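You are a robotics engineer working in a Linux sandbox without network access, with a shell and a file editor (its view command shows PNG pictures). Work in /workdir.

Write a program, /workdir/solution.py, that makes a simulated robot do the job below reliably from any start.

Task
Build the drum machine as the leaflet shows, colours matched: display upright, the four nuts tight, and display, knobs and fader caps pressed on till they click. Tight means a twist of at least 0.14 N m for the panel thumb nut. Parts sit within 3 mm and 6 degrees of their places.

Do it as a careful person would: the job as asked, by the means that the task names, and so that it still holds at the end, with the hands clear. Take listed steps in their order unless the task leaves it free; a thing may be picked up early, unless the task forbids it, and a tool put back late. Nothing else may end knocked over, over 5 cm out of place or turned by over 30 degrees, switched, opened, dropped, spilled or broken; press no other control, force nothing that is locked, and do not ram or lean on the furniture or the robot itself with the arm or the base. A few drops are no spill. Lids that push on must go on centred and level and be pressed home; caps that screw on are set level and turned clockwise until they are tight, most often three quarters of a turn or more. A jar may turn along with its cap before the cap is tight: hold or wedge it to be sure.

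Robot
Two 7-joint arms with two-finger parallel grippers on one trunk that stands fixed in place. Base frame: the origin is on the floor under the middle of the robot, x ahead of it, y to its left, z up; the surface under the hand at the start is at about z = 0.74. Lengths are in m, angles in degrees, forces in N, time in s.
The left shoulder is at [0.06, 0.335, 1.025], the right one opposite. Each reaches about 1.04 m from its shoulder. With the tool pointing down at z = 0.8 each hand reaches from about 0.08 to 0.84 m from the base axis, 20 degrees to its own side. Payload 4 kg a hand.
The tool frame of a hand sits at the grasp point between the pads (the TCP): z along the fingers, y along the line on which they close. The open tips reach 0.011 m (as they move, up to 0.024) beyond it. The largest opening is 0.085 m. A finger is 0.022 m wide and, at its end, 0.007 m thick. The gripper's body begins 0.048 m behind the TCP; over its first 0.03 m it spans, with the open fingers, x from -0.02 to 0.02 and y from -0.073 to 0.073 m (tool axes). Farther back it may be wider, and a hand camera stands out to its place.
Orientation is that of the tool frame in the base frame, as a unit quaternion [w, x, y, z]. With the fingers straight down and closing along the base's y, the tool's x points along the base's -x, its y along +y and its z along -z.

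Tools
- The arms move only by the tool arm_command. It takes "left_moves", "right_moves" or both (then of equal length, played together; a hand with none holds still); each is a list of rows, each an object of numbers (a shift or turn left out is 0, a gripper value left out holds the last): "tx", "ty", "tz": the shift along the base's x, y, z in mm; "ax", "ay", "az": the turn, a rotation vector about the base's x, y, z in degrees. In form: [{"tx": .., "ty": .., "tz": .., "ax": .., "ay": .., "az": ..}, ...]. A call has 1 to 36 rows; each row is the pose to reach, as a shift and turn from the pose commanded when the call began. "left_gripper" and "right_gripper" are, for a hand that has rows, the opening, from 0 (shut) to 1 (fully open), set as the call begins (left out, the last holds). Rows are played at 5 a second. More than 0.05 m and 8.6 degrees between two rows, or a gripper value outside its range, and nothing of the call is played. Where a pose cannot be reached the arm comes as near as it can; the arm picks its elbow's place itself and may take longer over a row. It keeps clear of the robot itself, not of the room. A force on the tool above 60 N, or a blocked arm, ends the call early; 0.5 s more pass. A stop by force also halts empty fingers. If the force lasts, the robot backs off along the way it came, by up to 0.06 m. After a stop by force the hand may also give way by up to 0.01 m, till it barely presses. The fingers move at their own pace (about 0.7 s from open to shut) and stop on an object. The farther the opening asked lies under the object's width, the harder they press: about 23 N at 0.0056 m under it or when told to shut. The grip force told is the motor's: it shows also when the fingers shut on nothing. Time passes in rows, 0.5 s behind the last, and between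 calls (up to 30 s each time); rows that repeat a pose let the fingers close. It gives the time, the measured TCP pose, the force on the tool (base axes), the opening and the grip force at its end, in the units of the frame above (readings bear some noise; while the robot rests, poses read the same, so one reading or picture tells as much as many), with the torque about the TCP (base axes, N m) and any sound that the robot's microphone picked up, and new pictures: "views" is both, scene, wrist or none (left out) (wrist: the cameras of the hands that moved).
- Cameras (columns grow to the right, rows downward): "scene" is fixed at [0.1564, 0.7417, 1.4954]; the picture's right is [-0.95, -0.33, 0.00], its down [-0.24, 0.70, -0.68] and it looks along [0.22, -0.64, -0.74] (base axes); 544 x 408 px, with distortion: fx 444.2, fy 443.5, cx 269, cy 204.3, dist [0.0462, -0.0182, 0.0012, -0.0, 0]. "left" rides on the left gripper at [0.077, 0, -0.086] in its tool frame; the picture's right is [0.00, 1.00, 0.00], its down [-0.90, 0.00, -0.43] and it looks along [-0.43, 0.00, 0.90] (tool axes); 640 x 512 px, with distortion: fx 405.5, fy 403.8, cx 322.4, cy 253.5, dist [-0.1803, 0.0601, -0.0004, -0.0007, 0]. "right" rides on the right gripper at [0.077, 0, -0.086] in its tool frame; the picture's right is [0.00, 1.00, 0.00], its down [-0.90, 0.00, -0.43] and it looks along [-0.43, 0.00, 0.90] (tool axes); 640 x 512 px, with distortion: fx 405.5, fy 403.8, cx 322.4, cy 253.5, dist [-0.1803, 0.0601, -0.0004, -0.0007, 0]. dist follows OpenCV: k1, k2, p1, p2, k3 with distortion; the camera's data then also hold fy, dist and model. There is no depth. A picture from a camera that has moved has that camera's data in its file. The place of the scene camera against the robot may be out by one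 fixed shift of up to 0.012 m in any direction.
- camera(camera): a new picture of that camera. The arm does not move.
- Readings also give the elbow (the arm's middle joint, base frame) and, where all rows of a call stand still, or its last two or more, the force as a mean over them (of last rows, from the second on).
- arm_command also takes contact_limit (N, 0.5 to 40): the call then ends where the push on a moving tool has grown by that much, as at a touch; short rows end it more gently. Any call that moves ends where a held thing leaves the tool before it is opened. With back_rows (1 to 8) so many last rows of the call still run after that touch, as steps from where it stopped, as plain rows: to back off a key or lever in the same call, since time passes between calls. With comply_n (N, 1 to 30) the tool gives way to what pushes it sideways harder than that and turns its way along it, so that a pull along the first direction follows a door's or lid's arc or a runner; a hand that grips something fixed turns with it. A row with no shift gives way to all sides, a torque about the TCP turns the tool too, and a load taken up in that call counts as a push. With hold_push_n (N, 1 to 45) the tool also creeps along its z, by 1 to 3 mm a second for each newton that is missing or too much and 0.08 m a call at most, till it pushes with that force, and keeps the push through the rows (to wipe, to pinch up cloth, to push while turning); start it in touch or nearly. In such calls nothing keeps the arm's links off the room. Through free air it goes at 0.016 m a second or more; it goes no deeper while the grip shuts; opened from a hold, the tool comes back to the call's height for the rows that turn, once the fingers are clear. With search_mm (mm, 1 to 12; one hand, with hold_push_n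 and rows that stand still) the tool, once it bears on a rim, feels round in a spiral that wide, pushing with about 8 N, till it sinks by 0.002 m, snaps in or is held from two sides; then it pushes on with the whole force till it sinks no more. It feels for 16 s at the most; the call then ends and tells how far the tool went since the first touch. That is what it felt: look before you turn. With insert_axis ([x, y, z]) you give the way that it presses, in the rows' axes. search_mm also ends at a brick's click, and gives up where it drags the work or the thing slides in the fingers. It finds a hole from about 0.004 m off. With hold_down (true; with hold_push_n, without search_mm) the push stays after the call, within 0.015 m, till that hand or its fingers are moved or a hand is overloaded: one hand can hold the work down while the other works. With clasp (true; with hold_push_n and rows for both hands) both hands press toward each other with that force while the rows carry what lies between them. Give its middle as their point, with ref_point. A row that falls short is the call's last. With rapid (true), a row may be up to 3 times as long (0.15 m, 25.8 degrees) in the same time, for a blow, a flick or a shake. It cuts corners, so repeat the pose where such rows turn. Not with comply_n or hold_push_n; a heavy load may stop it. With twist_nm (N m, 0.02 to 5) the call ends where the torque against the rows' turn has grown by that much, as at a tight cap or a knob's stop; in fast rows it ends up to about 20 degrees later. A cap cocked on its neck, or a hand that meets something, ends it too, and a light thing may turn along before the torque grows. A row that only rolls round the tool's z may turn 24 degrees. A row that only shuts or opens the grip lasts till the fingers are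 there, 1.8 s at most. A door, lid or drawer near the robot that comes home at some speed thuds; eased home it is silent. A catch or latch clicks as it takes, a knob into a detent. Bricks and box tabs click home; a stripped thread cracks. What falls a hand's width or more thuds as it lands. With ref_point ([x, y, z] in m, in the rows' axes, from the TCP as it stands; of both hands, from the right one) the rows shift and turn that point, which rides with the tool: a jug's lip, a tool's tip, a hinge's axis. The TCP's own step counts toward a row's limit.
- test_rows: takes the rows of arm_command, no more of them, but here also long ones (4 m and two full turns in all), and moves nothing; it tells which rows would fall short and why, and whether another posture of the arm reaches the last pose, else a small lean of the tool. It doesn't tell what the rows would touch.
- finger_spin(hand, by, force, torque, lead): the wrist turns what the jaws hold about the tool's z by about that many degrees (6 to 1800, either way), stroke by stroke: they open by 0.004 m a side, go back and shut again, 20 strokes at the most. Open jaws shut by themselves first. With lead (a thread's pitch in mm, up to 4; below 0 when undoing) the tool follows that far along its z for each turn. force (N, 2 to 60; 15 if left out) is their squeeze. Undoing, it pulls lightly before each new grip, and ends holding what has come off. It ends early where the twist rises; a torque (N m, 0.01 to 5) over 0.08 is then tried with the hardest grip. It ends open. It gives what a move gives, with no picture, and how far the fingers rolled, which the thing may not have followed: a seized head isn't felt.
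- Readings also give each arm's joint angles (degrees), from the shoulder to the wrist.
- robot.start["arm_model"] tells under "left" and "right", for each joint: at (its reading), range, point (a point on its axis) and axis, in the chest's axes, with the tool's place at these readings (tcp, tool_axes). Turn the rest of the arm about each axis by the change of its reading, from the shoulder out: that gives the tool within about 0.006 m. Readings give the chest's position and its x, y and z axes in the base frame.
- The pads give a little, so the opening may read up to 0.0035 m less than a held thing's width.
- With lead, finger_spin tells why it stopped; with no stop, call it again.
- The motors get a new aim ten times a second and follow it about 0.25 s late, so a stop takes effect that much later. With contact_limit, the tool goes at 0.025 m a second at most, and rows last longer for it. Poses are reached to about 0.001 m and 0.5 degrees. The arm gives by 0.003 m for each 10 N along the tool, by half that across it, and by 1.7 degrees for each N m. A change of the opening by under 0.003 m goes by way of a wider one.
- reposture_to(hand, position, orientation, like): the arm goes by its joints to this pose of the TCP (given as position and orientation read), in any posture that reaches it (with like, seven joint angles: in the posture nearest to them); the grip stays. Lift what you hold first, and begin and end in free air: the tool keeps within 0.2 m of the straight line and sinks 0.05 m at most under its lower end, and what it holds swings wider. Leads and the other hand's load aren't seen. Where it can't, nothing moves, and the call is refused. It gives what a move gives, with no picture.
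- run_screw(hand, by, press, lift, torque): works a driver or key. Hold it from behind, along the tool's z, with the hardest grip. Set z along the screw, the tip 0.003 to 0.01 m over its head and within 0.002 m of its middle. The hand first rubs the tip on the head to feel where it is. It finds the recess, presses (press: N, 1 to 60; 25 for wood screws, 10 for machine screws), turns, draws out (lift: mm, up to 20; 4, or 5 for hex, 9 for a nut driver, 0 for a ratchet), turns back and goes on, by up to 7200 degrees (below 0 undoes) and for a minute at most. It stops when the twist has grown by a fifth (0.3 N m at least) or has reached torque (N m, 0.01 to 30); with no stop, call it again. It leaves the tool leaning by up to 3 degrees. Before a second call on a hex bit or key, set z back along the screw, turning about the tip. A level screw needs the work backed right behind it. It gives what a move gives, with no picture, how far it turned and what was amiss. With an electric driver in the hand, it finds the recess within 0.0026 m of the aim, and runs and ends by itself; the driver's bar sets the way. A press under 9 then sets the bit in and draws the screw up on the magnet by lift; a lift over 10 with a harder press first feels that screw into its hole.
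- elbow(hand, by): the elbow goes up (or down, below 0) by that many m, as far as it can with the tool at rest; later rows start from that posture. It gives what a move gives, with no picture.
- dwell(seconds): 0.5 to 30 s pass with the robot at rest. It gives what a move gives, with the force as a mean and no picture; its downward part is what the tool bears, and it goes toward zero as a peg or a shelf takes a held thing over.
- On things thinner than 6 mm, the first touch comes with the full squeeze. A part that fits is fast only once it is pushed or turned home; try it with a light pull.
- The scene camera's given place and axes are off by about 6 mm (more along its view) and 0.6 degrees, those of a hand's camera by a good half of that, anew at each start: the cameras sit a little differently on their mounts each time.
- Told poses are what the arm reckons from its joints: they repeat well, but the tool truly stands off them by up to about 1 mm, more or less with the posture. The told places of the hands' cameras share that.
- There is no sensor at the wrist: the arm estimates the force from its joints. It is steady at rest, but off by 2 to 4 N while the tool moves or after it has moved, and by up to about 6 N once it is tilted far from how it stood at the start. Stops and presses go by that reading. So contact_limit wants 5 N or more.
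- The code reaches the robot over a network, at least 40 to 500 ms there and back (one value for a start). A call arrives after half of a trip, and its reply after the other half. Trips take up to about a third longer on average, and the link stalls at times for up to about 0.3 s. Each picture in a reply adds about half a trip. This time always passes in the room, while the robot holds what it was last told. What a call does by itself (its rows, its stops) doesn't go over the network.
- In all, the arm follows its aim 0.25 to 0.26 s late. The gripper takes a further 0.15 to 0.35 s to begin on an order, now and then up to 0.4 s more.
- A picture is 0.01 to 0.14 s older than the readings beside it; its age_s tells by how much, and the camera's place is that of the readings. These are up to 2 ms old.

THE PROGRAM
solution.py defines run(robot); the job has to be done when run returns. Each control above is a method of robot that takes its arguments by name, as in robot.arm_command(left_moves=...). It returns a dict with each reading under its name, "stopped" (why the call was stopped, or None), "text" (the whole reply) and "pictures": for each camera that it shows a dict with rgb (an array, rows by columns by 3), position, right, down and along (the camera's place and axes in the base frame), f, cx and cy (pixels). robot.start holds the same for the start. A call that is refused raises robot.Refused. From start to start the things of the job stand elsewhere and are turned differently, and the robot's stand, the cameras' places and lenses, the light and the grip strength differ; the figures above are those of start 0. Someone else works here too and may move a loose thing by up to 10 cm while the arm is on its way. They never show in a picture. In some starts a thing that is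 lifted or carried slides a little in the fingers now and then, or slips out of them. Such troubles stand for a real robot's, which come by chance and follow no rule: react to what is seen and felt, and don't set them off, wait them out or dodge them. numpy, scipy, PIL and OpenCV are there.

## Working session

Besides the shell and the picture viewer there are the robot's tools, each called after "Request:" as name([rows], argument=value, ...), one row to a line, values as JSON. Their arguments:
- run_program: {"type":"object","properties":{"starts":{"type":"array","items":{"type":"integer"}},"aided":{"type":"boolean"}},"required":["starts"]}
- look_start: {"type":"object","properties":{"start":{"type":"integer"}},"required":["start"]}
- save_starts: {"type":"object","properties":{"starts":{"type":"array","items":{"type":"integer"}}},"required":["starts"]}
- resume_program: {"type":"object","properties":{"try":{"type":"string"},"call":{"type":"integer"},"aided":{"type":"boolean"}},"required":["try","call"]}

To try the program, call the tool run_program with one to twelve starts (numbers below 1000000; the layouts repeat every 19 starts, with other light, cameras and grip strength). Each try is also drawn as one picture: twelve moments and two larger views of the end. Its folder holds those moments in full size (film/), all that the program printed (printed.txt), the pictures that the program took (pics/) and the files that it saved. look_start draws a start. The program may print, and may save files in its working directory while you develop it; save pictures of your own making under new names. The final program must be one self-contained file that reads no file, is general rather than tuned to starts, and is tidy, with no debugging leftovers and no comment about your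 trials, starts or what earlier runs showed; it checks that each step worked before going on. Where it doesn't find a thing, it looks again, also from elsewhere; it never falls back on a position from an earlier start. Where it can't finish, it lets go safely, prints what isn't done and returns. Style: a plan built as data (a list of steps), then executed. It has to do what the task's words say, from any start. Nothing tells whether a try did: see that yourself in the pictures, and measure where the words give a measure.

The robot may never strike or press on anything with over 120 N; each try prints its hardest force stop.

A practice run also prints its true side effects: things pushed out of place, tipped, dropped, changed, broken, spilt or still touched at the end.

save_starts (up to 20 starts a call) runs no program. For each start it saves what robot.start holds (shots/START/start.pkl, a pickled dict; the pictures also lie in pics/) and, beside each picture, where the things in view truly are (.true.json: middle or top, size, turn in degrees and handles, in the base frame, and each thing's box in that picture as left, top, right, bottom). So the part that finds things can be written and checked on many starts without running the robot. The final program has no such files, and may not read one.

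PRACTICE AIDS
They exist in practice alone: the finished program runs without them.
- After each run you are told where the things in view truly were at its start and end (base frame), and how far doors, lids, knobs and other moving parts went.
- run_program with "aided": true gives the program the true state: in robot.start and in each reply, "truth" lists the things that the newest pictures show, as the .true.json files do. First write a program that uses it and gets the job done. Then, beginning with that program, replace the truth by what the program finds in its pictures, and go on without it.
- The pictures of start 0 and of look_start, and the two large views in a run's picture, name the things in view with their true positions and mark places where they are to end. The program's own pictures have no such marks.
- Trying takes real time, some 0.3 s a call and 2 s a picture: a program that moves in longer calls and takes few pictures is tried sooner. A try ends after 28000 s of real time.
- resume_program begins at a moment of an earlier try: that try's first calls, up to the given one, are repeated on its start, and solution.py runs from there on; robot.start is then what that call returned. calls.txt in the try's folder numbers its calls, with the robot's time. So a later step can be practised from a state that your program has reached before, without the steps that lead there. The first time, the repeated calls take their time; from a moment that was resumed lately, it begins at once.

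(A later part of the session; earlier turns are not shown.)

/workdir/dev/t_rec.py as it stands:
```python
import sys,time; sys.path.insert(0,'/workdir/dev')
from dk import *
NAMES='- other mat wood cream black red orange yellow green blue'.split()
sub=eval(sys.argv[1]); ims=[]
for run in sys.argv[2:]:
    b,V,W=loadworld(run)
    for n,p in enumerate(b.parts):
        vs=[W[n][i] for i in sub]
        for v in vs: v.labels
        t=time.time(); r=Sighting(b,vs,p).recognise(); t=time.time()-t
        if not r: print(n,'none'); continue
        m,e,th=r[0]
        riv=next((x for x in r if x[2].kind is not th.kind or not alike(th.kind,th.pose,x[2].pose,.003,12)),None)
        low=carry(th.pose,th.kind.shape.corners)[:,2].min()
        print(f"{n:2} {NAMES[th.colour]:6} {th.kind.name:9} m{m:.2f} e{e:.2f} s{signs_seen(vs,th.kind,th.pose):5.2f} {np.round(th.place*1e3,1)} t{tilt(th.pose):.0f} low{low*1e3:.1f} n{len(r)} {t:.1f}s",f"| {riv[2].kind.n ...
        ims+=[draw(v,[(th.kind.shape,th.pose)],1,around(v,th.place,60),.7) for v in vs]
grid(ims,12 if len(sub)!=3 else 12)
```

View /workdir/start0/pics/000_scene.png

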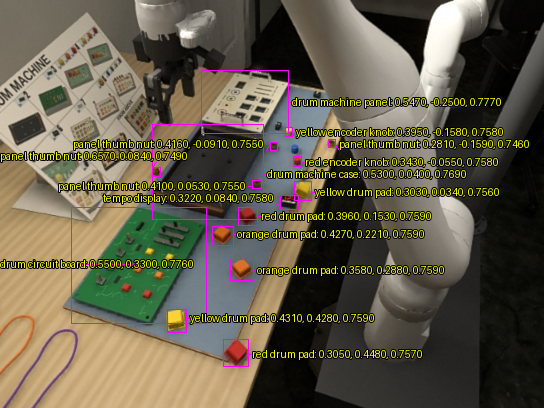

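```bash
cd /workdir; cat dev/exp6.py dev/exp5.py dev/expbase.py; ls runs; ls runs/015*; ls shots
```

```text
import types
def arms(robot,run='007_start0'):
    st=pickle.load(open('/workdir/shots/0/start.pkl','rb')); now=robot.start; out=[]
    for h,n in(('left','case0'),('right','cr0')):
        a=Arm(types.SimpleNamespace(start=st),h); a.robot=robot; a.read(now); a.aim,a.steady=a.pose,1; out.append(a)
    out[0].mount_error=pickle.load(open('/workdir/dev/cl_fix0.pkl','rb'))[0]
    out[1].mount_error=pickle.load(open('/workdir/dev/cr_fix0.pkl','rb'))[0]
    return out
def best(arm,part,seat,grips):
    opts=[]
    for g in grips:
        q1=arm.posture(shift(z=.05)@part@g)
        if q1 is None: continue
        for sy in seat:
            q2=arm.posture(shift(z=.05)@sy@g,q1)
            if q2 is not None: opts.append((max(abs(q1[6]),abs(q2[6]))+abs(q1[6]-q2[6])*.3,len(opts),g,sy,q1))
    return min(opts)[2:]
def fetch(arm,tag,shape,xy,yaw,z,width,tipz,yaws,seat,syms):
    part=frame(turn(Z,yaw),(*xy,z))
    g,seat,q=best(arm,part,[seat@frame(turn(Z,a)) for a in syms],[frame(turn(Z,a)@DOWN,(0,0,tip_reach(width)+tipz)) for a in yaws])
    arm.go(frame(arm.aim[:3,:3],[*arm.aim[:2,3],.90]))
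    arm.swing_to(shift(z=.12)@part@g,q)
    v=keep(arm.look(shift(z=.035)@part@g@shift(x=-.03),width=width+.012),tag+'_a'); p,s=track([v],shape,part,(8,6,4,3,2,1.5),FLAT)
    if shape in(NUT,KNOB): p=frame(part[:3,:3],p[:3,3])
    print(tag,'seen',ps(p),round(s,2)); part=p
    arm.go(shift(z=.03)@part@g,part@g,part@g,stride=.01,contact_limit=8)
    arm.go(width=0); say('shut',arm)
    v=keep(arm.look(shift(z=.06)@part@g,stride=.02),tag+'_b'); p,s=track([v],shape,v.tool@inverse(g),(5,3,2,1.5)); print('  in hand',ps(inverse(v.tool@inverse(g))@p),round(s,2))
    return g,seat
def bring(arm,tag,shape,g,seat,ref,refshape,z):
    v=keep(arm.look(shift(z=.055)@seat@g,shift(z=z)@seat@g),tag+'_c')
    p,s=track([v],shape,v.tool@inverse(g),(5,3,2,1.5)); print('  in hand',ps(inverse(v.tool@inverse(g))@p),round(s,2))
    r,s=track([v],refshape,ref,(4,3,2,1.5),LEVEL,[(shape,p)]); print('  ref',ps(r),round(s,2))
    return r@inverse(ref)@seat
def feel(arm,g,seat,zs,limit=6):
    for z in zs:
        st=arm.go(shift(z=z*MM)@seat@g,stride=.002,contact_limit=limit); say(f'  z{z} -> {np.round((inverse(seat)@arm.pose@inverse(g))[:3,3]/MM,1)}',arm)
        if st: return True
def push(arm,g,seat,n,rows=8,**kw):
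    arm.go(*[arm.aim]*rows,hold_push_n=n,**kw); say(f'  push {n} -> {np.round((inverse(seat)@arm.pose@inverse(g))[:3,3]/MM,1)}',arm)
def leave(arm,tag,shape,seat,width,cover=()):
    arm.go(width=width+.005); say('  open',arm)
    v=keep(arm.look(shift(z=.04)@arm.aim,stride=.01),tag+'_d'); p,s=track([v],shape,seat,(5,3,2,1.5),LEVEL,cover); print('  left at',ps(inverse(seat)@p),round(s,2))
def run(robot):
    L,R=arms(robot)
    panel=frame(turn(Z,-90),(.5305,.0403,.7788))
    R.go(shift(z=.06)@R.aim)
    g,seat=fetch(R,'knob1',KNOB,(.395,-.158),0,.7487,.0175,.005,(0,180),panel@shift(-.040,.046),(0,180))
    bring(R,'knob1',KNOB,g,seat,panel,PANEL,.020); feel(R,g,seat,(14,12,11,10,9,8,7,6,5,4,3,2,1,0,-1),5)
    keep(R.look(),'knob1_on')
    for n in(6,9,12,15,18,22,28): push(R,g,seat,n)
    leave(R,'knob1',KNOB,seat,.0175)
    g,seat=fetch(R,'cap1',CAP,(.4302,-.174),-3,.7487,.0196,.004,(0,180),panel@shift(.068,-.012),(0,180))
    bring(R,'cap1',CAP,g,seat,panel,PANEL,.016); feel(R,g,seat,(11,10,9,8,7,6,5,4,3,2,1,0,-1),5)
    keep(R.look(),'cap1_on')
    for n in(6,9,12,15,18,22,28): push(R,g,seat,n)
    leave(R,'cap1',CAP,seat,.0196)
    keep(R.look(downward([.53,.04,.88],-90,25)),'end')
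import types
def arms(robot,run='007_start0'):
    st=pickle.load(open('/workdir/shots/0/start.pkl','rb')); now=robot.start; out=[]
    for h,n in(('left','case0'),('right','cr0')):
        a=Arm(types.SimpleNamespace(start=st),h); a.robot=robot; a.read(now); a.aim,a.steady=a.pose,1; out.append(a)
    out[0].mount_error=pickle.load(open('/workdir/dev/cl_fix0.pkl','rb'))[0]
    out[1].mount_error=pickle.load(open('/workdir/dev/cr_fix0.pkl','rb'))[0]
    return out
def best(arm,part,seat,grips):
    opts=[]
    for g in grips:
        q1=arm.posture(shift(z=.05)@part@g)
        if q1 is None: continue
        for sy in seat:
            q2=arm.posture(shift(z=.05)@sy@g,q1)
            if q2 is not None: opts.append((max(abs(q1[6]),abs(q2[6]))+abs(q1[6]-q2[6])*.3,len(opts),g,sy,q1))
    return min(opts)[2:]
def fetch(arm,tag,shape,xy,yaw,z,width,tipz,yaws,seat,syms):
    part=frame(turn(Z,yaw),(*xy,z))
    g,seat,q=best(arm,part,[seat@frame(turn(Z,a)) for a in syms],[frame(turn(Z,a)@DOWN,(0,0,tip_reach(width)+tipz)) for a in yaws])
    arm.go(frame(arm.aim[:3,:3],[*arm.aim[:2,3],.90]))
    arm.swing_to(shift(z=.12)@part@g,q)
    v=keep(arm.look(shift(z=.035)@part@g@shift(x=-.03),width=width+.012),tag+'_a'); p,s=track([v],shape,part,(8,6,4,3,2,1.5),FLAT)
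    if shape in(NUT,KNOB): p=frame(part[:3,:3],p[:3,3])
    print(tag,'seen',ps(p),round(s,2)); part=p
    arm.go(shift(z=.03)@part@g,part@g,part@g,stride=.01,contact_limit=8)
    arm.go(width=0); say('shut',arm)
    v=keep(arm.look(shift(z=.06)@part@g,stride=.02),tag+'_b'); p,s=track([v],shape,v.tool@inverse(g),(5,3,2,1.5)); print('  in hand',ps(inverse(v.tool@inverse(g))@p),round(s,2))
    return g,seat
def bring(arm,tag,shape,g,seat,ref,refshape,z):
    v=keep(arm.look(shift(z=.055)@seat@g,shift(z=z)@seat@g),tag+'_c')
    p,s=track([v],shape,v.tool@inverse(g),(5,3,2,1.5)); print('  in hand',ps(inverse(v.tool@inverse(g))@p),round(s,2))
    r,s=track([v],refshape,ref,(4,3,2,1.5),LEVEL,[(shape,p)]); print('  ref',ps(r),round(s,2))
    return r@inverse(ref)@seat
def feel(arm,g,seat,zs,limit=6):
    for z in zs:
        st=arm.go(shift(z=z*MM)@seat@g,stride=.002,contact_limit=limit); say(f'  z{z} -> {np.round((inverse(seat)@arm.pose@inverse(g))[:3,3]/MM,1)}',arm)
        if st: return True
def push(arm,g,seat,n,rows=8,**kw):
    arm.go(*[arm.aim]*rows,hold_push_n=n,**kw); say(f'  push {n} -> {np.round((inverse(seat)@arm.pose@inverse(g))[:3,3]/MM,1)}',arm)
def leave(arm,tag,shape,seat,width,cover=()):
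    arm.go(width=width+.005); say('  open',arm)
    v=keep(arm.look(shift(z=.04)@arm.aim,stride=.01),tag+'_d'); p,s=track([v],shape,seat,(5,3,2,1.5),LEVEL,cover); print('  left at',ps(inverse(seat)@p),round(s,2))
def spin(arm,**kw):
    arm.read(arm.robot.finger_spin(hand=arm.name,**kw)); arm.aim,arm.steady=arm.pose,0; say(f'  spin {kw}',arm)
def run(robot):
    L,R=arms(robot)
    def nut():
        R.look()
        for t in R.reply['truth']:
            if 'nut' in t['name'] and t['centre'][2]>.77: print(t)
    nut()
    for tq in (.15,.2,.3,.45,.7,1.2):
        spin(R,by=90,force=25,torque=tq,lead=.5); nut()
import types
def arms(robot,run='007_start0'):
    st=pickle.load(open('/workdir/shots/0/start.pkl','rb')); now=robot.start; out=[]
    for h,n in(('left','case0'),('right','cr0')):
        a=Arm(types.SimpleNamespace(start=st),h); a.robot=robot; a.read(now); a.aim,a.steady=a.pose,1; out.append(a)
    out[0].mount_error=pickle.load(open('/workdir/dev/cl_fix0.pkl','rb'))[0]
    out[1].mount_error=pickle.load(open('/workdir/dev/cr_fix0.pkl','rb'))[0]
    return out
def best(arm,part,seat,grips):
    opts=[]
    for g in grips:
        q1=arm.posture(shift(z=.05)@part@g)
        if q1 is None: continue
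        for sy in seat:
            q2=arm.posture(shift(z=.05)@sy@g,q1)
            if q2 is not None: opts.append((max(abs(q1[6]),abs(q2[6]))+abs(q1[6]-q2[6])*.3,len(opts),g,sy,q1))
    return min(opts)[2:]
def fetch(arm,tag,shape,xy,yaw,z,width,tipz,yaws,seat,syms):
    part=frame(turn(Z,yaw),(*xy,z))
    g,seat,q=best(arm,part,[seat@frame(turn(Z,a)) for a in syms],[frame(turn(Z,a)@DOWN,(0,0,tip_reach(width)+tipz)) for a in yaws])
    arm.go(frame(arm.aim[:3,:3],[*arm.aim[:2,3],.90]))
    arm.swing_to(shift(z=.12)@part@g,q)
    v=keep(arm.look(shift(z=.035)@part@g@shift(x=-.03),width=width+.012),tag+'_a'); p,s=track([v],shape,part,(8,6,4,3,2,1.5),FLAT)
    if shape in(NUT,KNOB): p=frame(part[:3,:3],p[:3,3])
    print(tag,'seen',ps(p),round(s,2)); part=p
    arm.go(shift(z=.03)@part@g,part@g,part@g,stride=.01,contact_limit=8)
    arm.go(width=0); say('shut',arm)
    v=keep(arm.look(shift(z=.06)@part@g,stride=.02),tag+'_b'); p,s=track([v],shape,v.tool@inverse(g),(5,3,2,1.5)); print('  in hand',ps(inverse(v.tool@inverse(g))@p),round(s,2))
    return g,seat
def bring(arm,tag,shape,g,seat,ref,refshape,z):
    v=keep(arm.look(shift(z=.055)@seat@g,shift(z=z)@seat@g),tag+'_c')
    p,s=track([v],shape,v.tool@inverse(g),(5,3,2,1.5)); print('  in hand',ps(inverse(v.tool@inverse(g))@p),round(s,2))
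    r,s=track([v],refshape,ref,(4,3,2,1.5),LEVEL,[(shape,p)]); print('  ref',ps(r),round(s,2))
    return r@inverse(ref)@seat
def feel(arm,g,seat,zs,limit=6):
    for z in zs:
        st=arm.go(shift(z=z*MM)@seat@g,stride=.002,contact_limit=limit); say(f'  z{z} -> {np.round((inverse(seat)@arm.pose@inverse(g))[:3,3]/MM,1)}',arm)
        if st: return True
def push(arm,g,seat,n,rows=8,**kw):
    arm.go(*[arm.aim]*rows,hold_push_n=n,**kw); say(f'  push {n} -> {np.round((inverse(seat)@arm.pose@inverse(g))[:3,3]/MM,1)}',arm)
def leave(arm,tag,shape,seat,width,cover=()):
    arm.go(width=width+.005); say('  open',arm)
    v=keep(arm.look(shift(z=.04)@arm.aim,stride=.01),tag+'_d'); p,s=track([v],shape,seat,(5,3,2,1.5),LEVEL,cover); print('  left at',ps(inverse(seat)@p),round(s,2))
002_start1
003_start0
004_start0
005_start0
006_start0
007_start0
008_start0
009_start0
010_start0
011_start0
012_start0
013_start0
014_start0
015_start0
016_start0
016_start1
017_start1
017_start10
018_start1
018_start3
019_start0
019_start11
019_start12
019_start13
019_start15
019_start2
019_start4
019_start5
019_start6
019_start7
019_start8
019_start9
calls.txt
cap1_a.pkl
cap1_a.png
cap1_b.pkl
cap1_b.png
cap1_c.pkl
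cap1_c.png
cap1_d.pkl
cap1_d.png
cap1_on.pkl
cap1_on.png
end.pkl
end.png
film
film.png
knob1_a.pkl
knob1_a.png
knob1_b.pkl
knob1_b.png
knob1_c.pkl
knob1_c.png
knob1_d.pkl
knob1_d.png
knob1_on.pkl
knob1_on.png
pics
printed.txt
solution.py
0
1
10
11
12
13
14
15
16
17
18
2
3
4
5
6
7
8
9
```

```bash
cd /workdir; sed -i 's/Sighting(b,vs,p).recognise()/Sighting(b,vs,p).verdicts()/' dev/t_rec.py; time python3 dev/t_rec.py 0,1 018_start1 2>&1 | tail -30; cat runs/015_start0/printed.txt | cut -c1-220 | head -70
```

```text
 0 red    pad       m1.70 e0.71 s 0.00 [282.7 347.4 759.5] t1 low749.0 n4 0.2s | pad t150 -0.66
 1 orange pad       m1.59 e0.58 s 0.00 [307.7 205.  759.2] t1 low748.6 n4 0.1s | pad t28 -0.70
 2 yellow nut       m1.81 e0.58 s 0.85 [255.9 188.5 747.6] t20 low739.5 n20 0.4s | nut t155 -0.40
 3 yellow nut       m1.86 e0.70 s 0.85 [376.8 149.4 754.5] t1 low748.1 n18 0.4s | nut t36 -0.42
 4 black  display   m1.46 e0.47 s 0.12 [245.4  96.4 751. ] t86 low739.5 n24 0.7s | display t87 -0.01
 5 yellow pad       m1.67 e0.67 s 0.00 [255.2  42.4 756.9] t20 low740.3 n5 0.2s | pad t3 -0.76
 6 orange pad       m1.64 e0.63 s 0.00 [354.5  24.2 759.8] t1 low749.1 n5 0.2s | pad t157 -0.76
 7 red    pad       m1.78 e0.78 s 0.00 [239.8  -9.5 750.1] t0 low739.7 n4 0.2s | pad t141 -0.85
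 8 yellow pad       m1.78 e0.75 s 0.00 [275.9 -72.7 759.1] t0 low748.6 n4 0.2s | pad t146 -0.88
 9 yellow nut       m1.80 e0.62 s 0.72 [608.3 -81.5 748.8] t92 low738.9 n12 0.3s | nut t99 -0.56
10 yellow nut       m1.91 e0.76 s 0.85 [ 339.  -116.6  754.5] t2 low747.9 n20 0.4s | nut t178 -0.63
11 blue   knob      m1.97 e0.77 s 0.76 [ 295.8 -125.6  757.7] t0 low748.6 n8 0.2s | knob t180 -0.35
12 black  fader cap m1.89 e0.81 s 0.85 [ 247.1 -130.7  746.9] t0 low739.4 n10 0.3s | fader cap t179 -0.21
13 black  fader cap m1.92 e0.81 s 0.85 [ 312.  -193.4  755.7] t1 low748.0 n8 0.2s | fader cap t179 -0.19
14 red    knob      m1.96 e0.78 s 0.81 [ 229.  -247.5  748.7] t1 low739.5 n10 0.2s | knob t180 -0.43
15 green  knob      m1.75 e0.55 s 0.77 [ 359.2 -265.4  758.1] t2 low748.8 n8 0.2s | knob t179 -0.41
16 black  fader cap m1.90 e0.77 s 0.85 [ 231.6 -368.6  746.6] t1 low738.9 n10 0.2s | fader cap t179 -0.18
17 yellow knob      m1.90 e0.73 s 0.68 [ 378.2 -470.3  758. ] t1 low748.8 n16 0.3s | knob t179 -0.36
knob1 seen [ 394.96 -156.99  748.7 ] hd 0.00 tilt 0.00 0.79
[699.9] shut: p [ 0.3953 -0.1569  0.7776] hd 179.66 tilt 0.0 F [2.6 1.  1.5] T [-0.12, 0.28, -0.02] w 0.018 22.8 
  in hand [-0.73 -1.06 -0.38] hd 5.01 tilt 1.72 0.82
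  in hand [-0.14 -0.9  -0.42] hd 5.51 tilt 2.55 0.66
  ref [530.34  40.47 778.99] hd -90.09 tilt 0.00 0.78
[707.5]   z14 -> [-0.1 -0.7 13.7]: p [0.5771 0.0802 0.8212] hd -90.08 tilt 0.16 F [3.9 3.6 1.8] T [-0.42, 0.76, 0.02] w 0.018 22.4 ["stopped in row 3 (right hand): the force on the tool changed by as much as was asked; t
[711.2]   push 6 -> [-0.1 -0.4  0.1]: p [0.5768 0.0802 0.8076] hd -90.08 tilt 0.16 F [1.9 4.3 5.2] T [-0.59, 0.37, 0.0] w 0.018 22.7 
[713.6]   push 9 -> [-0.2 -0.1 -1. ]: p [0.5766 0.0801 0.8065] hd -90.16 tilt 0.0 F [0.4 1.9 8.9] T [-0.46, 0.38, -0.13] w 0.0176 22.5 ['heard: snap']
[716.0]   push 12 -> [-0.1 -0.2 -1. ]: p [0.5767 0.0802 0.8065] hd -90.16 tilt 0.11 F [-0.9  1.1 11.7] T [-0.51, 0.4, -0.11] w 0.0176 22.5 
[718.4]   push 15 -> [-0.1 -0.3 -1. ]: p [0.5767 0.0802 0.8065] hd -90.16 tilt 0.16 F [-2.1  0.7 14.4] T [-0.58, 0.41, -0.12] w 0.0176 22.5 
[720.8]   push 18 -> [ 0.2 -0.4 -2. ]: p [0.5768 0.0805 0.8055] hd -90.16 tilt 0.26 F [-3.5  0.3 17.2] T [-0.63, 0.33, -0.1] w 0.0176 22.6 
[723.2]   push 22 -> [ 0.9 -0.7 -4.7]: p [0.5771 0.0812 0.8028] hd -90.16 tilt 0.26 F [-4.4 -0.4 22.6] T [-0.72, 0.6, -0.07] w 0.0176 22.6 
[725.6]   push 28 -> [ 1.  -0.8 -4.7]: p [0.5772 0.0812 0.8028] hd -90.16 tilt 0.23 F [-4.9 -3.6 27.1] T [-0.38, 0.62, -0.05] w 0.0176 22.9 
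[727.4]   open: p [0.5775 0.0812 0.8024] hd -90.16 tilt 0.11 F [2.4 3.3 0.9] T [-0.37, 0.37, -0.03] w 0.0227 0.1 
  left at [-0.5  -0.21 -1.13] hd -4.04 tilt 0.00 0.63
cap1 seen [ 430.04 -174.11  748.7 ] hd -4.16 tilt 0.00 0.83
[742.4] shut: p [ 0.4304 -0.1742  0.7764] hd 175.64 tilt 0.23 F [1.5 2.1 2. ] T [-0.28, 0.18, -0.02] w 0.0202 23.4 
  in hand [-0.22 -0.76 -0.1 ] hd 0.12 tilt 0.86 0.83
  in hand [ 0.15 -0.75 -0.15] hd 0.21 tilt 1.47 0.83
  ref [530.68  40.18 778.98] hd -90.08 tilt 0.00 0.8
[749.9]   z11 -> [-0.1 -0.5 10.7]: p [ 0.519  -0.0278  0.8171] hd -89.68 tilt 0.11 F [-0.3  3.4  1.9] T [-0.37, -0.07, 0.08] w 0.0202 22.6 
[750.9]   z10 -> [-0.1  0.6  9.6]: p [ 0.5178 -0.0278  0.816 ] hd -89.68 tilt 0.16 F [2.1 3.4 0.3] T [-0.34, 0.34, 0.05] w 0.0202 23.2 
[751.9]   z9 -> [0.  0.4 9.1]: p [ 0.5181 -0.0277  0.8155] hd -89.68 tilt 0.11 F [2.4 2.3 0.7] T [-0.23, 0.41, -0.02] w 0.0202 23.2 
[752.9]   z8 -> [-0.2  0.4  7.8]: p [ 0.5181 -0.0279  0.8142] hd -89.68 tilt 0.11 F [1.6 1.4 0.9] T [-0.07, 0.3, -0.03] w 0.0202 22.7 
[753.9]   z7 -> [-0.  -0.9  6.9]: p [ 0.5193 -0.0277  0.8133] hd -90.16 tilt 0.16 F [3.7 2.8 1.9] T [-0.4, 0.6, -0.1] w 0.0202 22.7 
[754.9]   z6 -> [-0.2 -0.6  5.9]: p [ 0.519  -0.0279  0.8123] hd -90.16 tilt 0.16 F [2.6 1.7 0.1] T [-0.27, 0.39, -0.05] w 0.0202 22.8 
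[755.9]   z5 -> [-0.1 -0.4  5. ]: p [ 0.5189 -0.0278  0.8114] hd -90.16 tilt 0.11 F [2.8 3.3 1.6] T [-0.47, 0.42, -0.03] w 0.0202 23.3 
[756.9]   z4 -> [-0.  -0.6  3.7]: p [ 0.519  -0.0277  0.8101] hd -90.16 tilt 0.16 F [2.  1.9 0.2] T [-0.48, 0.24, -0.04] w 0.0202 22.9 
[757.8]   z3 -> [ 0.2 -0.4  3.5]: p [ 0.5188 -0.0275  0.8099] hd -90.16 tilt 0.16 F [ 2.4  3.  -0.3] T [-0.46, 0.29, -0.02] w 0.0202 22.8 
[758.8]   z2 -> [ 0.2 -0.3  2. ]: p [ 0.5187 -0.0275  0.8084] hd -90.16 tilt 0.16 F [2.2 1.2 2.7] T [-0.16, 0.33, -0.08] w 0.0202 23.1 
[759.8]   z1 -> [ 0.3 -0.   0.7]: p [ 0.5187 -0.0274  0.8071] hd -89.68 tilt 0.41 F [2.6 3.2 2.6] T [-0.38, 0.39, -0.08] w 0.0202 23.1 
[760.8]   z0 -> [ 0.2 -0.1  0.4]: p [ 0.5188 -0.0274  0.8068] hd -89.68 tilt 0.36 F [0.2 2.  3.9] T [-0.27, 0.04, -0.04] w 0.0202 23.1 
[761.9]   z-1 -> [0.2 0.1 0.4]: p [ 0.5185 -0.0275  0.8068] hd -90.16 tilt 0.16 F [3.  3.4 3.7] T [-0.46, 0.43, 0.02] w 0.0202 22.6 
[765.6]   push 6 -> [ 0.3 -0.2  0.3]: p [ 0.5188 -0.0274  0.8067] hd -90.16 tilt 0.16 F [1.2 1.4 6.9] T [-0.28, 0.31, 0.01] w 0.0202 22.8 
[768.0]   push 9 -> [ 0.3 -0.2  0.2]: p [ 0.5187 -0.0274  0.8066] hd -90.16 tilt 0.0 F [2.4 2.5 8.9] T [-0.43, 0.36, -0.02] w 0.0202 22.9 
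[770.4]   push 12 -> [-0.1 -0.4 -0.8]: p [ 0.5188 -0.0278  0.8056] hd -90.16 tilt 0.16 F [ 1.   1.7 12.7] T [-0.47, 0.3, -0.03] w 0.0202 22.9 ['heard: snap']
[772.8]   push 15 -> [-0.  -0.4 -0.8]: p [ 0.5188 -0.0277  0.8056] hd -90.16 tilt 0.16 F [ 0.3  0.6 14.6] T [-0.33, 0.28, -0.03] w 0.0202 22.9 
[775.2]   push 18 -> [-0.  -0.4 -0.8]: p [ 0.5188 -0.0277  0.8056] hd -90.16 tilt 0.16 F [-0.3  0.3 17.8] T [-0.45, 0.34, -0.04] w 0.0202 22.8 
[777.5]   push 22 -> [-0.  -0.4 -0.8]: p [ 0.5188 -0.0277  0.8056] hd -90.16 tilt 0.16 F [-1.2  0.  21.7] T [-0.54, 0.41, -0.03] w 0.0202 22.6 
[779.9]   push 28 -> [ 0.7 -0.6 -4.1]: p [ 0.519  -0.027   0.8023] hd -90.16 tilt 0.16 F [-3.7 -4.6 27.1] T [-0.1, 0.44, 0.06] w 0.0202 22.6 
[782.0]   open: p [ 0.5195 -0.0271  0.8021] hd -90.16 tilt 0.16 F [ 3.5  2.7 -0.8] T [-0.29, 0.5, -0.08] w 0.0245 0.0 
  left at [ 0.32  0.08 -0.51] hd -0.36 tilt 0.00 0.88
real	0m10.459s
user	0m9.010s
sys	0m1.173s
```

```bash
cd /workdir; cat dev/tab.py; python3 dev/tab.py 2>&1 | head -5; cat shots/0/pics/*scene*.true.json | head -30; cat runs/014_start0/printed.txt | cut -c1-260 | tail -30
```

```text
import json
for s in range(19):
    T={}
    for c in ('scene','left','right'):
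        for t in json.load(open(f'shots/{s}/pics/000_{c}.true.json'))['things']:
            T[(t['name'],tuple(t['centre']))]=t
    print('---',s,len(T))
    for k,t in sorted(T.items()):
        extra={a:b for a,b in t.items() if a not in('name','centre','size','yaw','tilt','foot_top_z','box')}
        if t['tilt']>0 or 'case' in t['name'] or 'display' in t['name'] or 'fader' in t['name'] or s<1 or 'board' in t['name'] or t['name'].endswith('panel'):
            print('  ',t['name'],t['centre'],t['size'] if s<2 else '',t['yaw'],t['tilt'],t['foot_top_z'],extra or '')
--- 0 16
   drum circuit board [0.55, 0.33, 0.776] [0.24, 0.16, 0.03] -90.0 0 [0.761, 0.791] 
   drum machine case [0.53, 0.04, 0.769] [0.27, 0.172, 0.04] -90.0 0 [0.749, 0.789] 
   drum machine panel [0.547, -0.25, 0.777] [0.25, 0.17, 0.032] -90.0 0 [0.761, 0.792] 
   orange drum pad [0.358, 0.288, 0.759] [0.031, 0.031, 0.021] 57.0 0 [0.749, 0.77] 
{"time_s": 0.0, "things": [{"name": "drum machine case", "centre": [0.53, 0.04, 0.769], "size": [0.27, 0.172, 0.04], "yaw": -90.0, "tilt": 0, "foot_top_z": [0.749, 0.789], "box": [152, 124, 263, 219]}, {"name": "drum circuit board", "centre": [0.55, 0.33, 0.776], "size": [0.24, 0.16, 0.03], "yaw": -90.0, "tilt": 0, "foot_top_z": [0.761, 0.791], "box": [71, 207, 206, 323]}, {"name": "red drum pad", "centre": [0.305, 0.448, 0.757], "size": [0.031, 0.031, 0.021], "yaw": 159.0, "tilt": 20, "foot_top_z": [0.74, 0.773], "box": [223, 339, 248, 366]}, {"name": "orange drum pad", "centre": [0.427, 0.221, 0.759], "size": [0.031, 0.031, 0.021], "yaw": -16.0, "tilt": 0, "foot_top_z": [0.749, 0.77], "box": [212, 226, 233, 245]}, {"name": "yellow drum pad", "centre": [0.431, 0.428, 0.759], "size": [0.031, 0.031, 0.021], "yaw": 123.0, "tilt": 0, "foot_top_z": [0.749, 0.77], "box":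 [167, 309, 186, 332]}, {"name": "red drum pad", "centre": [0.396, 0.153, 0.759], "size": [0.031, 0.031, 0.021], "yaw": -38.0, "tilt": 0, "foot_top_z": [0.749, 0.77], "box": [238, 207, 257, 225]}, {"name": "orange drum pad", "centre": [0.358, 0.288, 0.759], "size": [0.031, 0.031, 0.021], "yaw": 57.0, "tilt": 0, "foot_top_z": [0.749, 0.77], "box": [230, 259, 253, 280]}, {"name": "yellow drum pad", "centre": [0.303, 0.034, 0.756], "size": [0.031, 0.031, 0.021], "yaw": -179.0, "tilt": 22, "foot_top_z": [0.74, 0.771], "box": [294, 181, 311, 200]}, {"name": "drum machine panel", "centre": [0.547, -0.25, 0.777], "size": [0.25, 0.17, 0.032], "yaw": -90.0, "tilt": 0, "foot_top_z": [0.761, 0.792], "box": [201, 70, 288, 133]}, {"name": "tempo display", "centre": [0.322, 0.084, 0.758], "size": [0.036, 0.022, 0.018], "yaw": -174.0, "tilt": 0, "foot_top_z": [0.749, 0.766], "box": [280, 195, 298, 209]}, {"name": "panel thumb nut", "centre": [0.41, 0.053, 0.755], "size": [0.02, 0.02, 0.013], "yaw": -147.0, "tilt": 0, "foot_top_z": [0.749, 0.762], "box": [252, 180, 261, 188]}, {"name": "panel thumb nut", "centre": [0.657, 0.084, 0.749], "size": [0.02, 0.02, 0.013], "yaw": -89.0, "tilt": 90, "foot_top_z": [0.736, 0.762], "box": [152, 167, 160, 176]}, {"name": "panel thumb nut", "centre": [0.416, -0.091, 0.755], "size": [0.02, 0.02, 0.013], "yaw": -123.0, "tilt": 0, "foot_top_z": [0.749, 0.762], "box": [270, 142, 277, 150]}, {"name": "panel thumb nut", "centre": [0.281, -0.159, 0.746], "size": [0.02, 0.02, 0.013], "yaw": 68.0, "tilt": 0, "foot_top_z": [0.74, 0.753], "box": [328, 139, 335, 147]}, {"name": "red encoder knob", "centre": [0.343, -0.055, 0.758], "size": [0.018, 0.018, 0.018], "yaw": 15.0, "tilt": 0, "foot_top_z": [0.749, 0.767], "box": [293, 156, 301, 166]}, {"name": "yellow encoder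 knob", "centre": [0.395, -0.158, 0.758], "size": [0.018, 0.018, 0.018], "yaw": 6.0, "tilt": 0, "foot_top_z": [0.749, 0.767], "box": [285, 127, 292, 136]}]}{'name': 'panel thumb nut', 'centre': [0.458, -0.072, 0.784], 'size': [0.02, 0.02, 0.013], 'yaw': -144.0, 'tilt': 0, 'foot_top_z': [0.778, 0.791]}
[604.0]   spin {'by': 90, 'force': 25, 'torque': 0.15, 'lead': 0.5}: p [ 0.4584 -0.072   0.803 ] hd 147.23 tilt 0.47 F [1.3 4.6 1.5] T [-0.57, 0.25, -0.06] w 0.0284 0.1 ['fingers rolled: 1.0', 'strokes: 2', 'stopped: the twist at the wrist rose to the torque a
{'name': 'panel thumb nut', 'centre': [0.458, -0.072, 0.784], 'size': [0.02, 0.02, 0.013], 'yaw': -146.0, 'tilt': 0, 'foot_top_z': [0.778, 0.791]}
[617.4]   spin {'by': 90, 'force': 25, 'torque': 0.2, 'lead': 0.5}: p [ 0.4586 -0.0722  0.8028] hd 143.53 tilt 0.26 F [1.2 3.2 0.5] T [-0.39, 0.21, -0.05] w 0.0284 0.0 ['fingers rolled: 2.0', 'strokes: 2', 'stopped: the twist at the wrist rose to the torque as
{'name': 'panel thumb nut', 'centre': [0.458, -0.072, 0.784], 'size': [0.02, 0.02, 0.013], 'yaw': -148.0, 'tilt': 0, 'foot_top_z': [0.778, 0.791]}
[627.1]   spin {'by': 90, 'force': 25, 'torque': 0.3, 'lead': 0.5}: p [ 0.4585 -0.0717  0.8028] hd 53.49 tilt 0.47 F [2.4 2.1 4. ] T [-0.17, 0.39, 0.11] w 0.0284 0.1 ['fingers rolled: 90.0', 'strokes: 2']
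{'name': 'panel thumb nut', 'centre': [0.458, -0.072, 0.784], 'size': [0.02, 0.02, 0.013], 'yaw': -148.0, 'tilt': 0, 'foot_top_z': [0.778, 0.791]}
[643.6]   spin {'by': 90, 'force': 25, 'torque': 0.45, 'lead': 0.5}: p [ 0.4586 -0.0722  0.8028] hd 23.65 tilt 0.51 F [2.6 2.9 2.2] T [-0.45, 0.46, -0.09] w 0.0284 0.0 ['fingers rolled: 90.0', 'strokes: 2']
{'name': 'panel thumb nut', 'centre': [0.458, -0.072, 0.784], 'size': [0.02, 0.02, 0.013], 'yaw': -149.0, 'tilt': 0, 'foot_top_z': [0.778, 0.791]}
[666.4]   spin {'by': 90, 'force': 25, 'torque': 0.7, 'lead': 0.5}: p [ 0.4581 -0.0723  0.8028] hd 53.59 tilt 0.62 F [2.2 2.  1.6] T [-0.28, 0.35, -0.11] w 0.0295 0.1 ['fingers rolled: 90.0', 'strokes: 2']
{'name': 'panel thumb nut', 'centre': [0.458, -0.072, 0.784], 'size': [0.02, 0.02, 0.013], 'yaw': -150.0, 'tilt': 0, 'foot_top_z': [0.778, 0.791]}
[682.0]   spin {'by': 90, 'force': 25, 'torque': 1.2, 'lead': 0.5}: p [ 0.4577 -0.0721  0.8027] hd 24.24 tilt 0.57 F [ 2.9 -0.5  1.5] T [0.08, 0.37, -0.02] w 0.0288 0.1 ['fingers rolled: 90.0', 'strokes: 2']
{'name': 'panel thumb nut', 'centre': [0.458, -0.072, 0.784], 'size': [0.02, 0.02, 0.013], 'yaw': -151.0, 'tilt': 0, 'foot_top_z': [0.778, 0.791]}
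```

```bash
cd /workdir; sed -n 1,200p dev/exp3.py | tail -50; echo ------; tail -25 dev/exp4.py; echo -----; cut -c1-250 runs/007_start0/printed.txt | tail -22; echo ----; cut -c1-250 runs/011_start0/printed.txt | tail -24
```

```text
def feel(arm,g,seat,zs,limit=6):
    for z in zs:
        st=arm.go(shift(z=z*MM)@seat@g,stride=.002,contact_limit=limit); say(f'  z{z} -> {np.round((inverse(seat)@arm.pose@inverse(g))[:3,3]/MM,1)}',arm)
        if st: return True
def push(arm,g,seat,n,rows=8,**kw):
    arm.go(*[arm.aim]*rows,hold_push_n=n,**kw); say(f'  push {n} -> {np.round((inverse(seat)@arm.pose@inverse(g))[:3,3]/MM,1)}',arm)
def leave(arm,tag,shape,seat,width,cover=()):
    arm.go(width=width+.005); say('  open',arm)
    v=keep(arm.look(shift(z=.04)@arm.aim,stride=.01),tag+'_d'); p,s=track([v],shape,seat,(5,3,2,1.5),LEVEL,cover); print('  left at',ps(inverse(seat)@p),round(s,2))
def fetch_tilted(arm,tag,shape,centre,rot,h,width,tipz,yaws,seat,syms):
    part=frame(rot,centre)@shift(z=-h/2)
    g,seat,q=best(arm,part,[seat@frame(turn(Z,a)) for a in syms],[shift(z=tipz)@frame(turn(Z,a)@turn(Y,pt)@DOWN)@shift(z=-tip_reach(width)) for a in yaws for pt in(-20,20) if (part[:3,:3]@turn(Z,a)@turn(Y,pt))[2,2]>.97])
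    arm.go(frame(arm.aim[:3,:3],[*arm.aim[:2,3],.90]))
    arm.swing_to(shift(z=.12)@part@g,q)
    V=[keep(arm.look(part@g@shift(x=-.05,z=-.05),width=width+.012),tag+'_a0'),keep(arm.look(part@g@shift(z=-.035)),tag+'_a')]
    p,s=track(V,shape,part,(10,8,6,4,3,2,1.5))
    print(tag,'seen',ps(p),round(s,2)); part=p
    arm.go(part@g@shift(z=-.03),part@g,part@g,stride=.01,contact_limit=8); say('down',arm)
    arm.go(width=0); say('shut',arm)
    v=keep(arm.look(shift(z=.06)@part@g,stride=.02),tag+'_b'); p,s=track([v],shape,v.tool@inverse(g),(5,3,2,1.5)); print('  in hand',ps(inverse(v.tool@inverse(g))@p),round(s,2))
    return g,seat
def run(robot):
    L,R=arms(robot)
    board=frame(turn(Z,-90),(.5307,.0397,.7628))
    g,seat=fetch_tilted(L,'ye2',PAD,(.303,.034,.756),turn(Y,-22)@turn(Z,-179),.021,.026,.009,(0,180),board@shift(.016,-.05),(0,90,180,270))
    bring(L,'ye2',PAD,g,seat,board,BOARD,.028); feel(L,g,seat,(10,5,-3)); leave(L,'ye2',PAD,seat,.026)
    L.go(shift(z=.1)@L.aim); L.swing_to(downward([.3,.55,1.0],90))
    # panel
    R.swing_to(downward([.53,.04,.95],-10))
    V=[keep(R.look(downward([.53,.04,.90],y)),f'rb{i}') for i,y in enumerate((0,-90,-180))]
    cover=[(PAD,board@shift(x*MM,y*MM)) for x,y in STEMS]+[(DISPLAY,board@shift(.069,.046))]
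    b,q=track(V,BOARD,board,cover=cover); print('board',ps(b),q)
    c,q=track(V,CASE,board@shift(z=-.014),cover=cover+[(BOARD,b)],stiffness=LEVEL); print('case',ps(c),q)
    panel=frame(turn(Z,-90),(.547,-.25,.764))
    V=[keep(R.look(downward([.547,-.25,.90],y)),f'rp{i}') for i,y in enumerate((-180,-90,0))]
    panel,q=track(V,PANEL,panel); print('panel',ps(panel),q)
    grip=frame(turn(Z,90)@DOWN,(-.006,-.006,tip_reach(.016)-.0045))
    v=keep(R.look(shift(z=.015)@panel@grip,width=.026),'ppre'); p,q=track([v],PANEL,panel); print('panel',ps(p),q)
    R.go(panel@grip,panel@grip,stride=.005,contact_limit=8); say('down',R)
    R.go(width=0); say('shut',R)
    v=keep(R.look(),'ph0'); p,q=track([v],PANEL,panel); print('panel',ps(p),q,'in hand',ps(inverse(v.tool@inverse(grip))@p))
    v=keep(R.look(shift(z=.045)@R.aim,stride=.01),'ph1'); say('lift',R); p,q=track([v],PANEL,v.tool@inverse(grip)); print('panel',ps(p),q,'in hand',ps(inverse(v.tool@inverse(grip))@p))
    seat=c@shift(z=.029)
    v=keep(R.look(shift(z=.035)@seat@grip),'ph2'); say('over',R); p,q=track([v],PANEL,v.tool@inverse(grip)); print('panel',ps(p),q,'in hand',ps(inverse(v.tool@inverse(grip))@p))
    grip=inverse(p)@v.tool
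    v=keep(R.look(shift(z=.020)@seat@grip,stride=.005),'ph3'); p,q=track([v],PANEL,v.tool@inverse(grip)); print('panel in seat',ps(inverse(seat)@p),q)
    feel(R,grip,seat,(16,14,13,12,11,10,9,8))
    v=keep(R.look(),'ph4'); p,q=track([v],PANEL,v.tool@inverse(grip)); print('panel in seat',ps(inverse(seat)@p),q)
    R.go(width=.024); say('open',R)
    v=keep(R.look(shift(z=.1)@R.aim),'ph5'); p,q=track([v],PANEL,seat,(8,6,4,3,2,1.5)); print('panel in seat',ps(inverse(seat)@p),q)
------
    return r@inverse(ref)@seat
def feel(arm,g,seat,zs,limit=6):
    for z in zs:
        st=arm.go(shift(z=z*MM)@seat@g,stride=.002,contact_limit=limit); say(f'  z{z} -> {np.round((inverse(seat)@arm.pose@inverse(g))[:3,3]/MM,1)}',arm)
        if st: return True
def push(arm,g,seat,n,rows=8,**kw):
    arm.go(*[arm.aim]*rows,hold_push_n=n,**kw); say(f'  push {n} -> {np.round((inverse(seat)@arm.pose@inverse(g))[:3,3]/MM,1)}',arm)
def leave(arm,tag,shape,seat,width,cover=()):
    arm.go(width=width+.005); say('  open',arm)
    v=keep(arm.look(shift(z=.04)@arm.aim,stride=.01),tag+'_d'); p,s=track([v],shape,seat,(5,3,2,1.5),LEVEL,cover); print('  left at',ps(inverse(seat)@p),round(s,2))
def spin(arm,**kw):
    arm.read(arm.robot.finger_spin(hand=arm.name,**kw)); arm.aim,arm.steady=arm.pose,0; say(f'  spin {kw}',arm); print('    j7',arm.joints[6])
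def run(robot):
    L,R=arms(robot)
    panel=frame(turn(Z,-90),(.5306,.0401,.7784))
    V=[keep(R.look(downward([.53,.04,.90],y)),f'rp{i}') for i,y in enumerate((0,-90,-180))]
    panel,q=track(V,PANEL,panel); print('panel',ps(panel),q)
    g,seat=fetch(R,'nut1',NUT,(.416,-.091),0,.7487,.0195,.003,(0,90,180,270),panel@shift(.112,-.072),(0,90,180,270))
    bring(R,'nut1',NUT,g,seat,panel,PANEL,.018); feel(R,g,seat,(13,11,10,9,8,7,6,5,4,3,2,1,0,-1))
    keep(R.look(),'nut1_on')
    spin(R,by=360,force=15,torque=.2,lead=.8); print(np.round((inverse(seat)@R.pose@inverse(g))[:3,3]/MM,1))
    keep(R.look(),'nut1_s1')
    spin(R,by=1080,force=15,torque=.2,lead=.8); print(np.round((inverse(seat)@R.pose@inverse(g))[:3,3]/MM,1))
    keep(R.look(),'nut1_s2')
    leave(R,'nut1',NUT,seat,.0195)
-----
board [549.98 329.98 762.99] hd -90.07 tilt 0.23 0.7373568905485532
[54.1] down: p [0.5441 0.3362 0.7833] hd 0.11 tilt 0.11 F [1.2 0.4 1.8] T [0.01, 0.12, 0.15] w 0.0652 0.1 
[56.0] shut: p [0.5441 0.3361 0.7836] hd 0.0 tilt 0.41 F [1.5 1.1 1.3] T [0.01, -0.03, -0.08] w 0.0569 22.9 
board [550.08 329.99 763.21] hd -90.14 tilt 0.25 0.6627515423190203 in hand [-5.93 -5.98 20.79] hd 90.11 tilt 0.22
[59.6] lift: p [0.5441 0.3361 0.8284] hd 0.11 tilt 0.41 F [-1.3  0.2 -0.6] T [0.03, -0.22, -0.09] w 0.0569 22.8 
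board [549.8  329.81 808.11] hd -90.10 tilt 0.28 0.6716325226041787 in hand [-5.95 -5.99 20.79] hd 90.13 tilt 0.21
[62.6] over: p [0.5249 0.0461 0.8302] hd -0.11 tilt 1.39 F [-0.5  1.2 -0.8] T [-0.26, 0.1, -0.11] w 0.0569 22.5 
board [530.03  39.73 809.48] hd -90.33 tilt 1.42 0.6848657379673568 in hand [-5.89 -5.77 20.68] hd 90.16 tilt 0.22
board in case [-0.41 -1.46 46.04] hd -0.32 tilt 0.22 0.6785204755847244
[66.1] z0.032: p [0.525  0.0456 0.8133] hd -0.11 tilt 1.39 F [-1.8  1.  -0.1] T [-0.12, -0.26, 0.09] w 0.0569 22.9 
[67.1] z0.03: p [0.5255 0.0458 0.8114] hd -0.11 tilt 2.03 F [ 0.   0.8 -1.2] T [-0.07, -0.14, 0.16] w 0.0569 23.0 
[68.1] z0.028: p [0.5253 0.0461 0.8101] hd -0.11 tilt 2.0 F [ 0.   0.1 -0.7] T [0.12, -0.06, 0.13] w 0.0569 22.3 
[69.2] z0.026: p [0.5252 0.0456 0.8083] hd 0.23 tilt 1.64 F [-0.6 -0.3 -0.5] T [0.04, 0.02, -0.22] w 0.0569 22.9 
[70.8] z0.02: p [0.525  0.0461 0.8012] hd 0.34 tilt 1.89 F [-0.7  0.7 -0.8] T [-0.05, -0.04, 0.03] w 0.0569 23.0 
[72.6] z0.01: p [0.5252 0.0458 0.7919] hd 0.34 tilt 1.75 F [0.5 0.8 0.8] T [-0.03, 0.03, 0.08] w 0.0569 23.2 
[74.2] z0.004: p [0.5253 0.0457 0.7863] hd 0.34 tilt 1.75 F [-0.7  0.1 -0.4] T [-0.01, -0.03, -0.01] w 0.0569 22.8 
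[75.4] z0.002: p [0.5253 0.0457 0.7845] hd 0.23 tilt 1.51 F [-1.3  0.3  1.7] T [-0.01, -0.33, -0.08] w 0.0569 22.6 
[76.5] z0: p [0.5249 0.0456 0.7835] hd 0.34 tilt 1.64 F [0.  2.9 2.1] T [-0.58, -0.26, -0.06] w 0.0569 22.9 
[77.9] z-0.002: p [0.5247 0.0455 0.7834] hd 0.23 tilt 1.62 F [-0.7  0.1  0.8] T [-0.02, -0.28, 0.05] w 0.0569 22.7 ["stopped in row 2 (left hand): the force on the tool changed by as much as was asked; the commanded pose now lies on the row's line, a
board in case [ 0.41  0.08 13.29] hd 0.04 tilt 2.03 0.6942547945574287
[80.7] open: p [0.525  0.0454 0.7834] hd 0.23 tilt 1.62 F [-0.7  1.4  1. ] T [-0.25, -0.03, 0.0] w 0.0655 0.1 
board in case [ 0.39  0.45 12.94] hd 0.01 tilt 2.07 0.7923175461087437
----
  left at [-0.05  0.53  1.23] hd -0.34 tilt 0.00 0.73
board [529.94  40.61 764.12] hd -89.73 tilt 0.11 0.7723713686649659
case [530.17  40.7  749.22] hd -89.99 tilt 0.00 0.7744617546574644
panel [ 547.31 -249.35  764.54] hd -90.03 tilt 0.13 0.9168806228190872
panel [ 547.43 -249.09  764.73] hd -89.99 tilt 0.09 0.8476243225815868
[331.2] down: p [ 0.5412 -0.2432  0.7832] hd -0.23 tilt 0.11 F [ 1.1  2.6 -0.1] T [-0.38, 0.14, -0.01] w 0.0259 0.1 
[332.6] shut: p [ 0.5414 -0.2437  0.7836] hd -0.11 tilt 0.16 F [ 1.2 -0.4  0.5] T [-0.07, 0.07, -0.07] w 0.0151 23.0 
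panel [ 547.12 -248.5   764.81] hd -90.07 tilt 0.08 0.7947356178971952 in hand [-0.86 -0.38  0.53] hd 0.05 tilt 0.13
[336.2] lift: p [ 0.5411 -0.2433  0.8284] hd -0.23 tilt 0.11 F [ 3.3  2.7 -3.7] T [-0.32, 0.53, -0.15] w 0.0151 23.2 
panel [ 547.   -248.21  809.86] hd -90.21 tilt 0.13 0.7511231322092118 in hand [-1.   -0.38  0.47] hd -0.01 tilt 0.09
[339.2] over: p [0.5243 0.0468 0.8324] hd 0.11 tilt 0.11 F [ 2.6  2.9 -2.8] T [-0.37, 0.5, -0.05] w 0.0151 22.9 
panel [529.97  41.7  813.54] hd -89.90 tilt 0.17 0.7977221346018065 in hand [-0.86 -0.41  0.54] hd 0.01 tilt 0.06
panel in seat [-0.67  0.4  19.93] hd 0.07 tilt 0.16 0.8277671219249662
[342.8]   z16 -> [-0.2  0.1 16.1]: p [0.5247 0.0461 0.813 ] hd 0.11 tilt 0.11 F [ 2.1  1.4 -1.8] T [-0.16, 0.37, 0.06] w 0.0151 22.9 
[344.0]   z14 -> [-0.1  0.  14.1]: p [0.5246 0.046  0.811 ] hd 0.11 tilt 0.23 F [ 1.8  1.9 -3.6] T [-0.15, 0.31, -0.08] w 0.0151 22.7 
[345.0]   z13 -> [-0.5 -0.3 13. ]: p [0.5243 0.0464 0.8099] hd 0.11 tilt 0.11 F [ 0.7  0.3 -1.2] T [0.08, 0.27, 0.0] w 0.0151 22.8 
[345.9]   z12 -> [-0.2 -0.4 12. ]: p [0.5242 0.0461 0.8089] hd 0.11 tilt 0.11 F [ 2.2  0.6 -0.9] T [0.05, 0.43, 0.04] w 0.0151 23.0 
[346.9]   z11 -> [-0.4 -0.1 11.9]: p [0.5244 0.0463 0.8088] hd 0.11 tilt 0.16 F [2.2 1.7 0.9] T [-0.04, 0.42, 0.02] w 0.0151 23.1 
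[348.0]   z10 -> [-0.4 -0.2 11.9]: p [0.5244 0.0462 0.8088] hd 0.11 tilt 0.0 F [1.6 2.5 3.6] T [0.05, 0.46, 0.0] w 0.0151 22.5 
[348.9]   z9 -> [-0.4 -0.2 11.9]: p [0.5244 0.0462 0.8088] hd 0.11 tilt 0.11 F [1.4 3.3 5.2] T [-0.02, 0.51, 0.05] w 0.0151 23.1 
[349.9]   z8 -> [-0.4 -0.2 11.9]: p [0.5244 0.0462 0.8088] hd 0.11 tilt 0.11 F [0.6 3.1 7. ] T [-0.09, 0.49, 0.06] w 0.0151 22.8 
panel in seat [-0.46  0.44 12.12] hd 0.06 tilt 0.08 0.8186275642910525
[353.7] open: p [0.5246 0.0454 0.809 ] hd 0.11 tilt 0.0 F [2.1 1.6 0.7] T [-0.1, 0.32, 0.08] w 0.0241 0.1 
panel in seat [0.59 0.41 0.7 ] hd -0.01 tilt 0.12 0.9075581544060298
```

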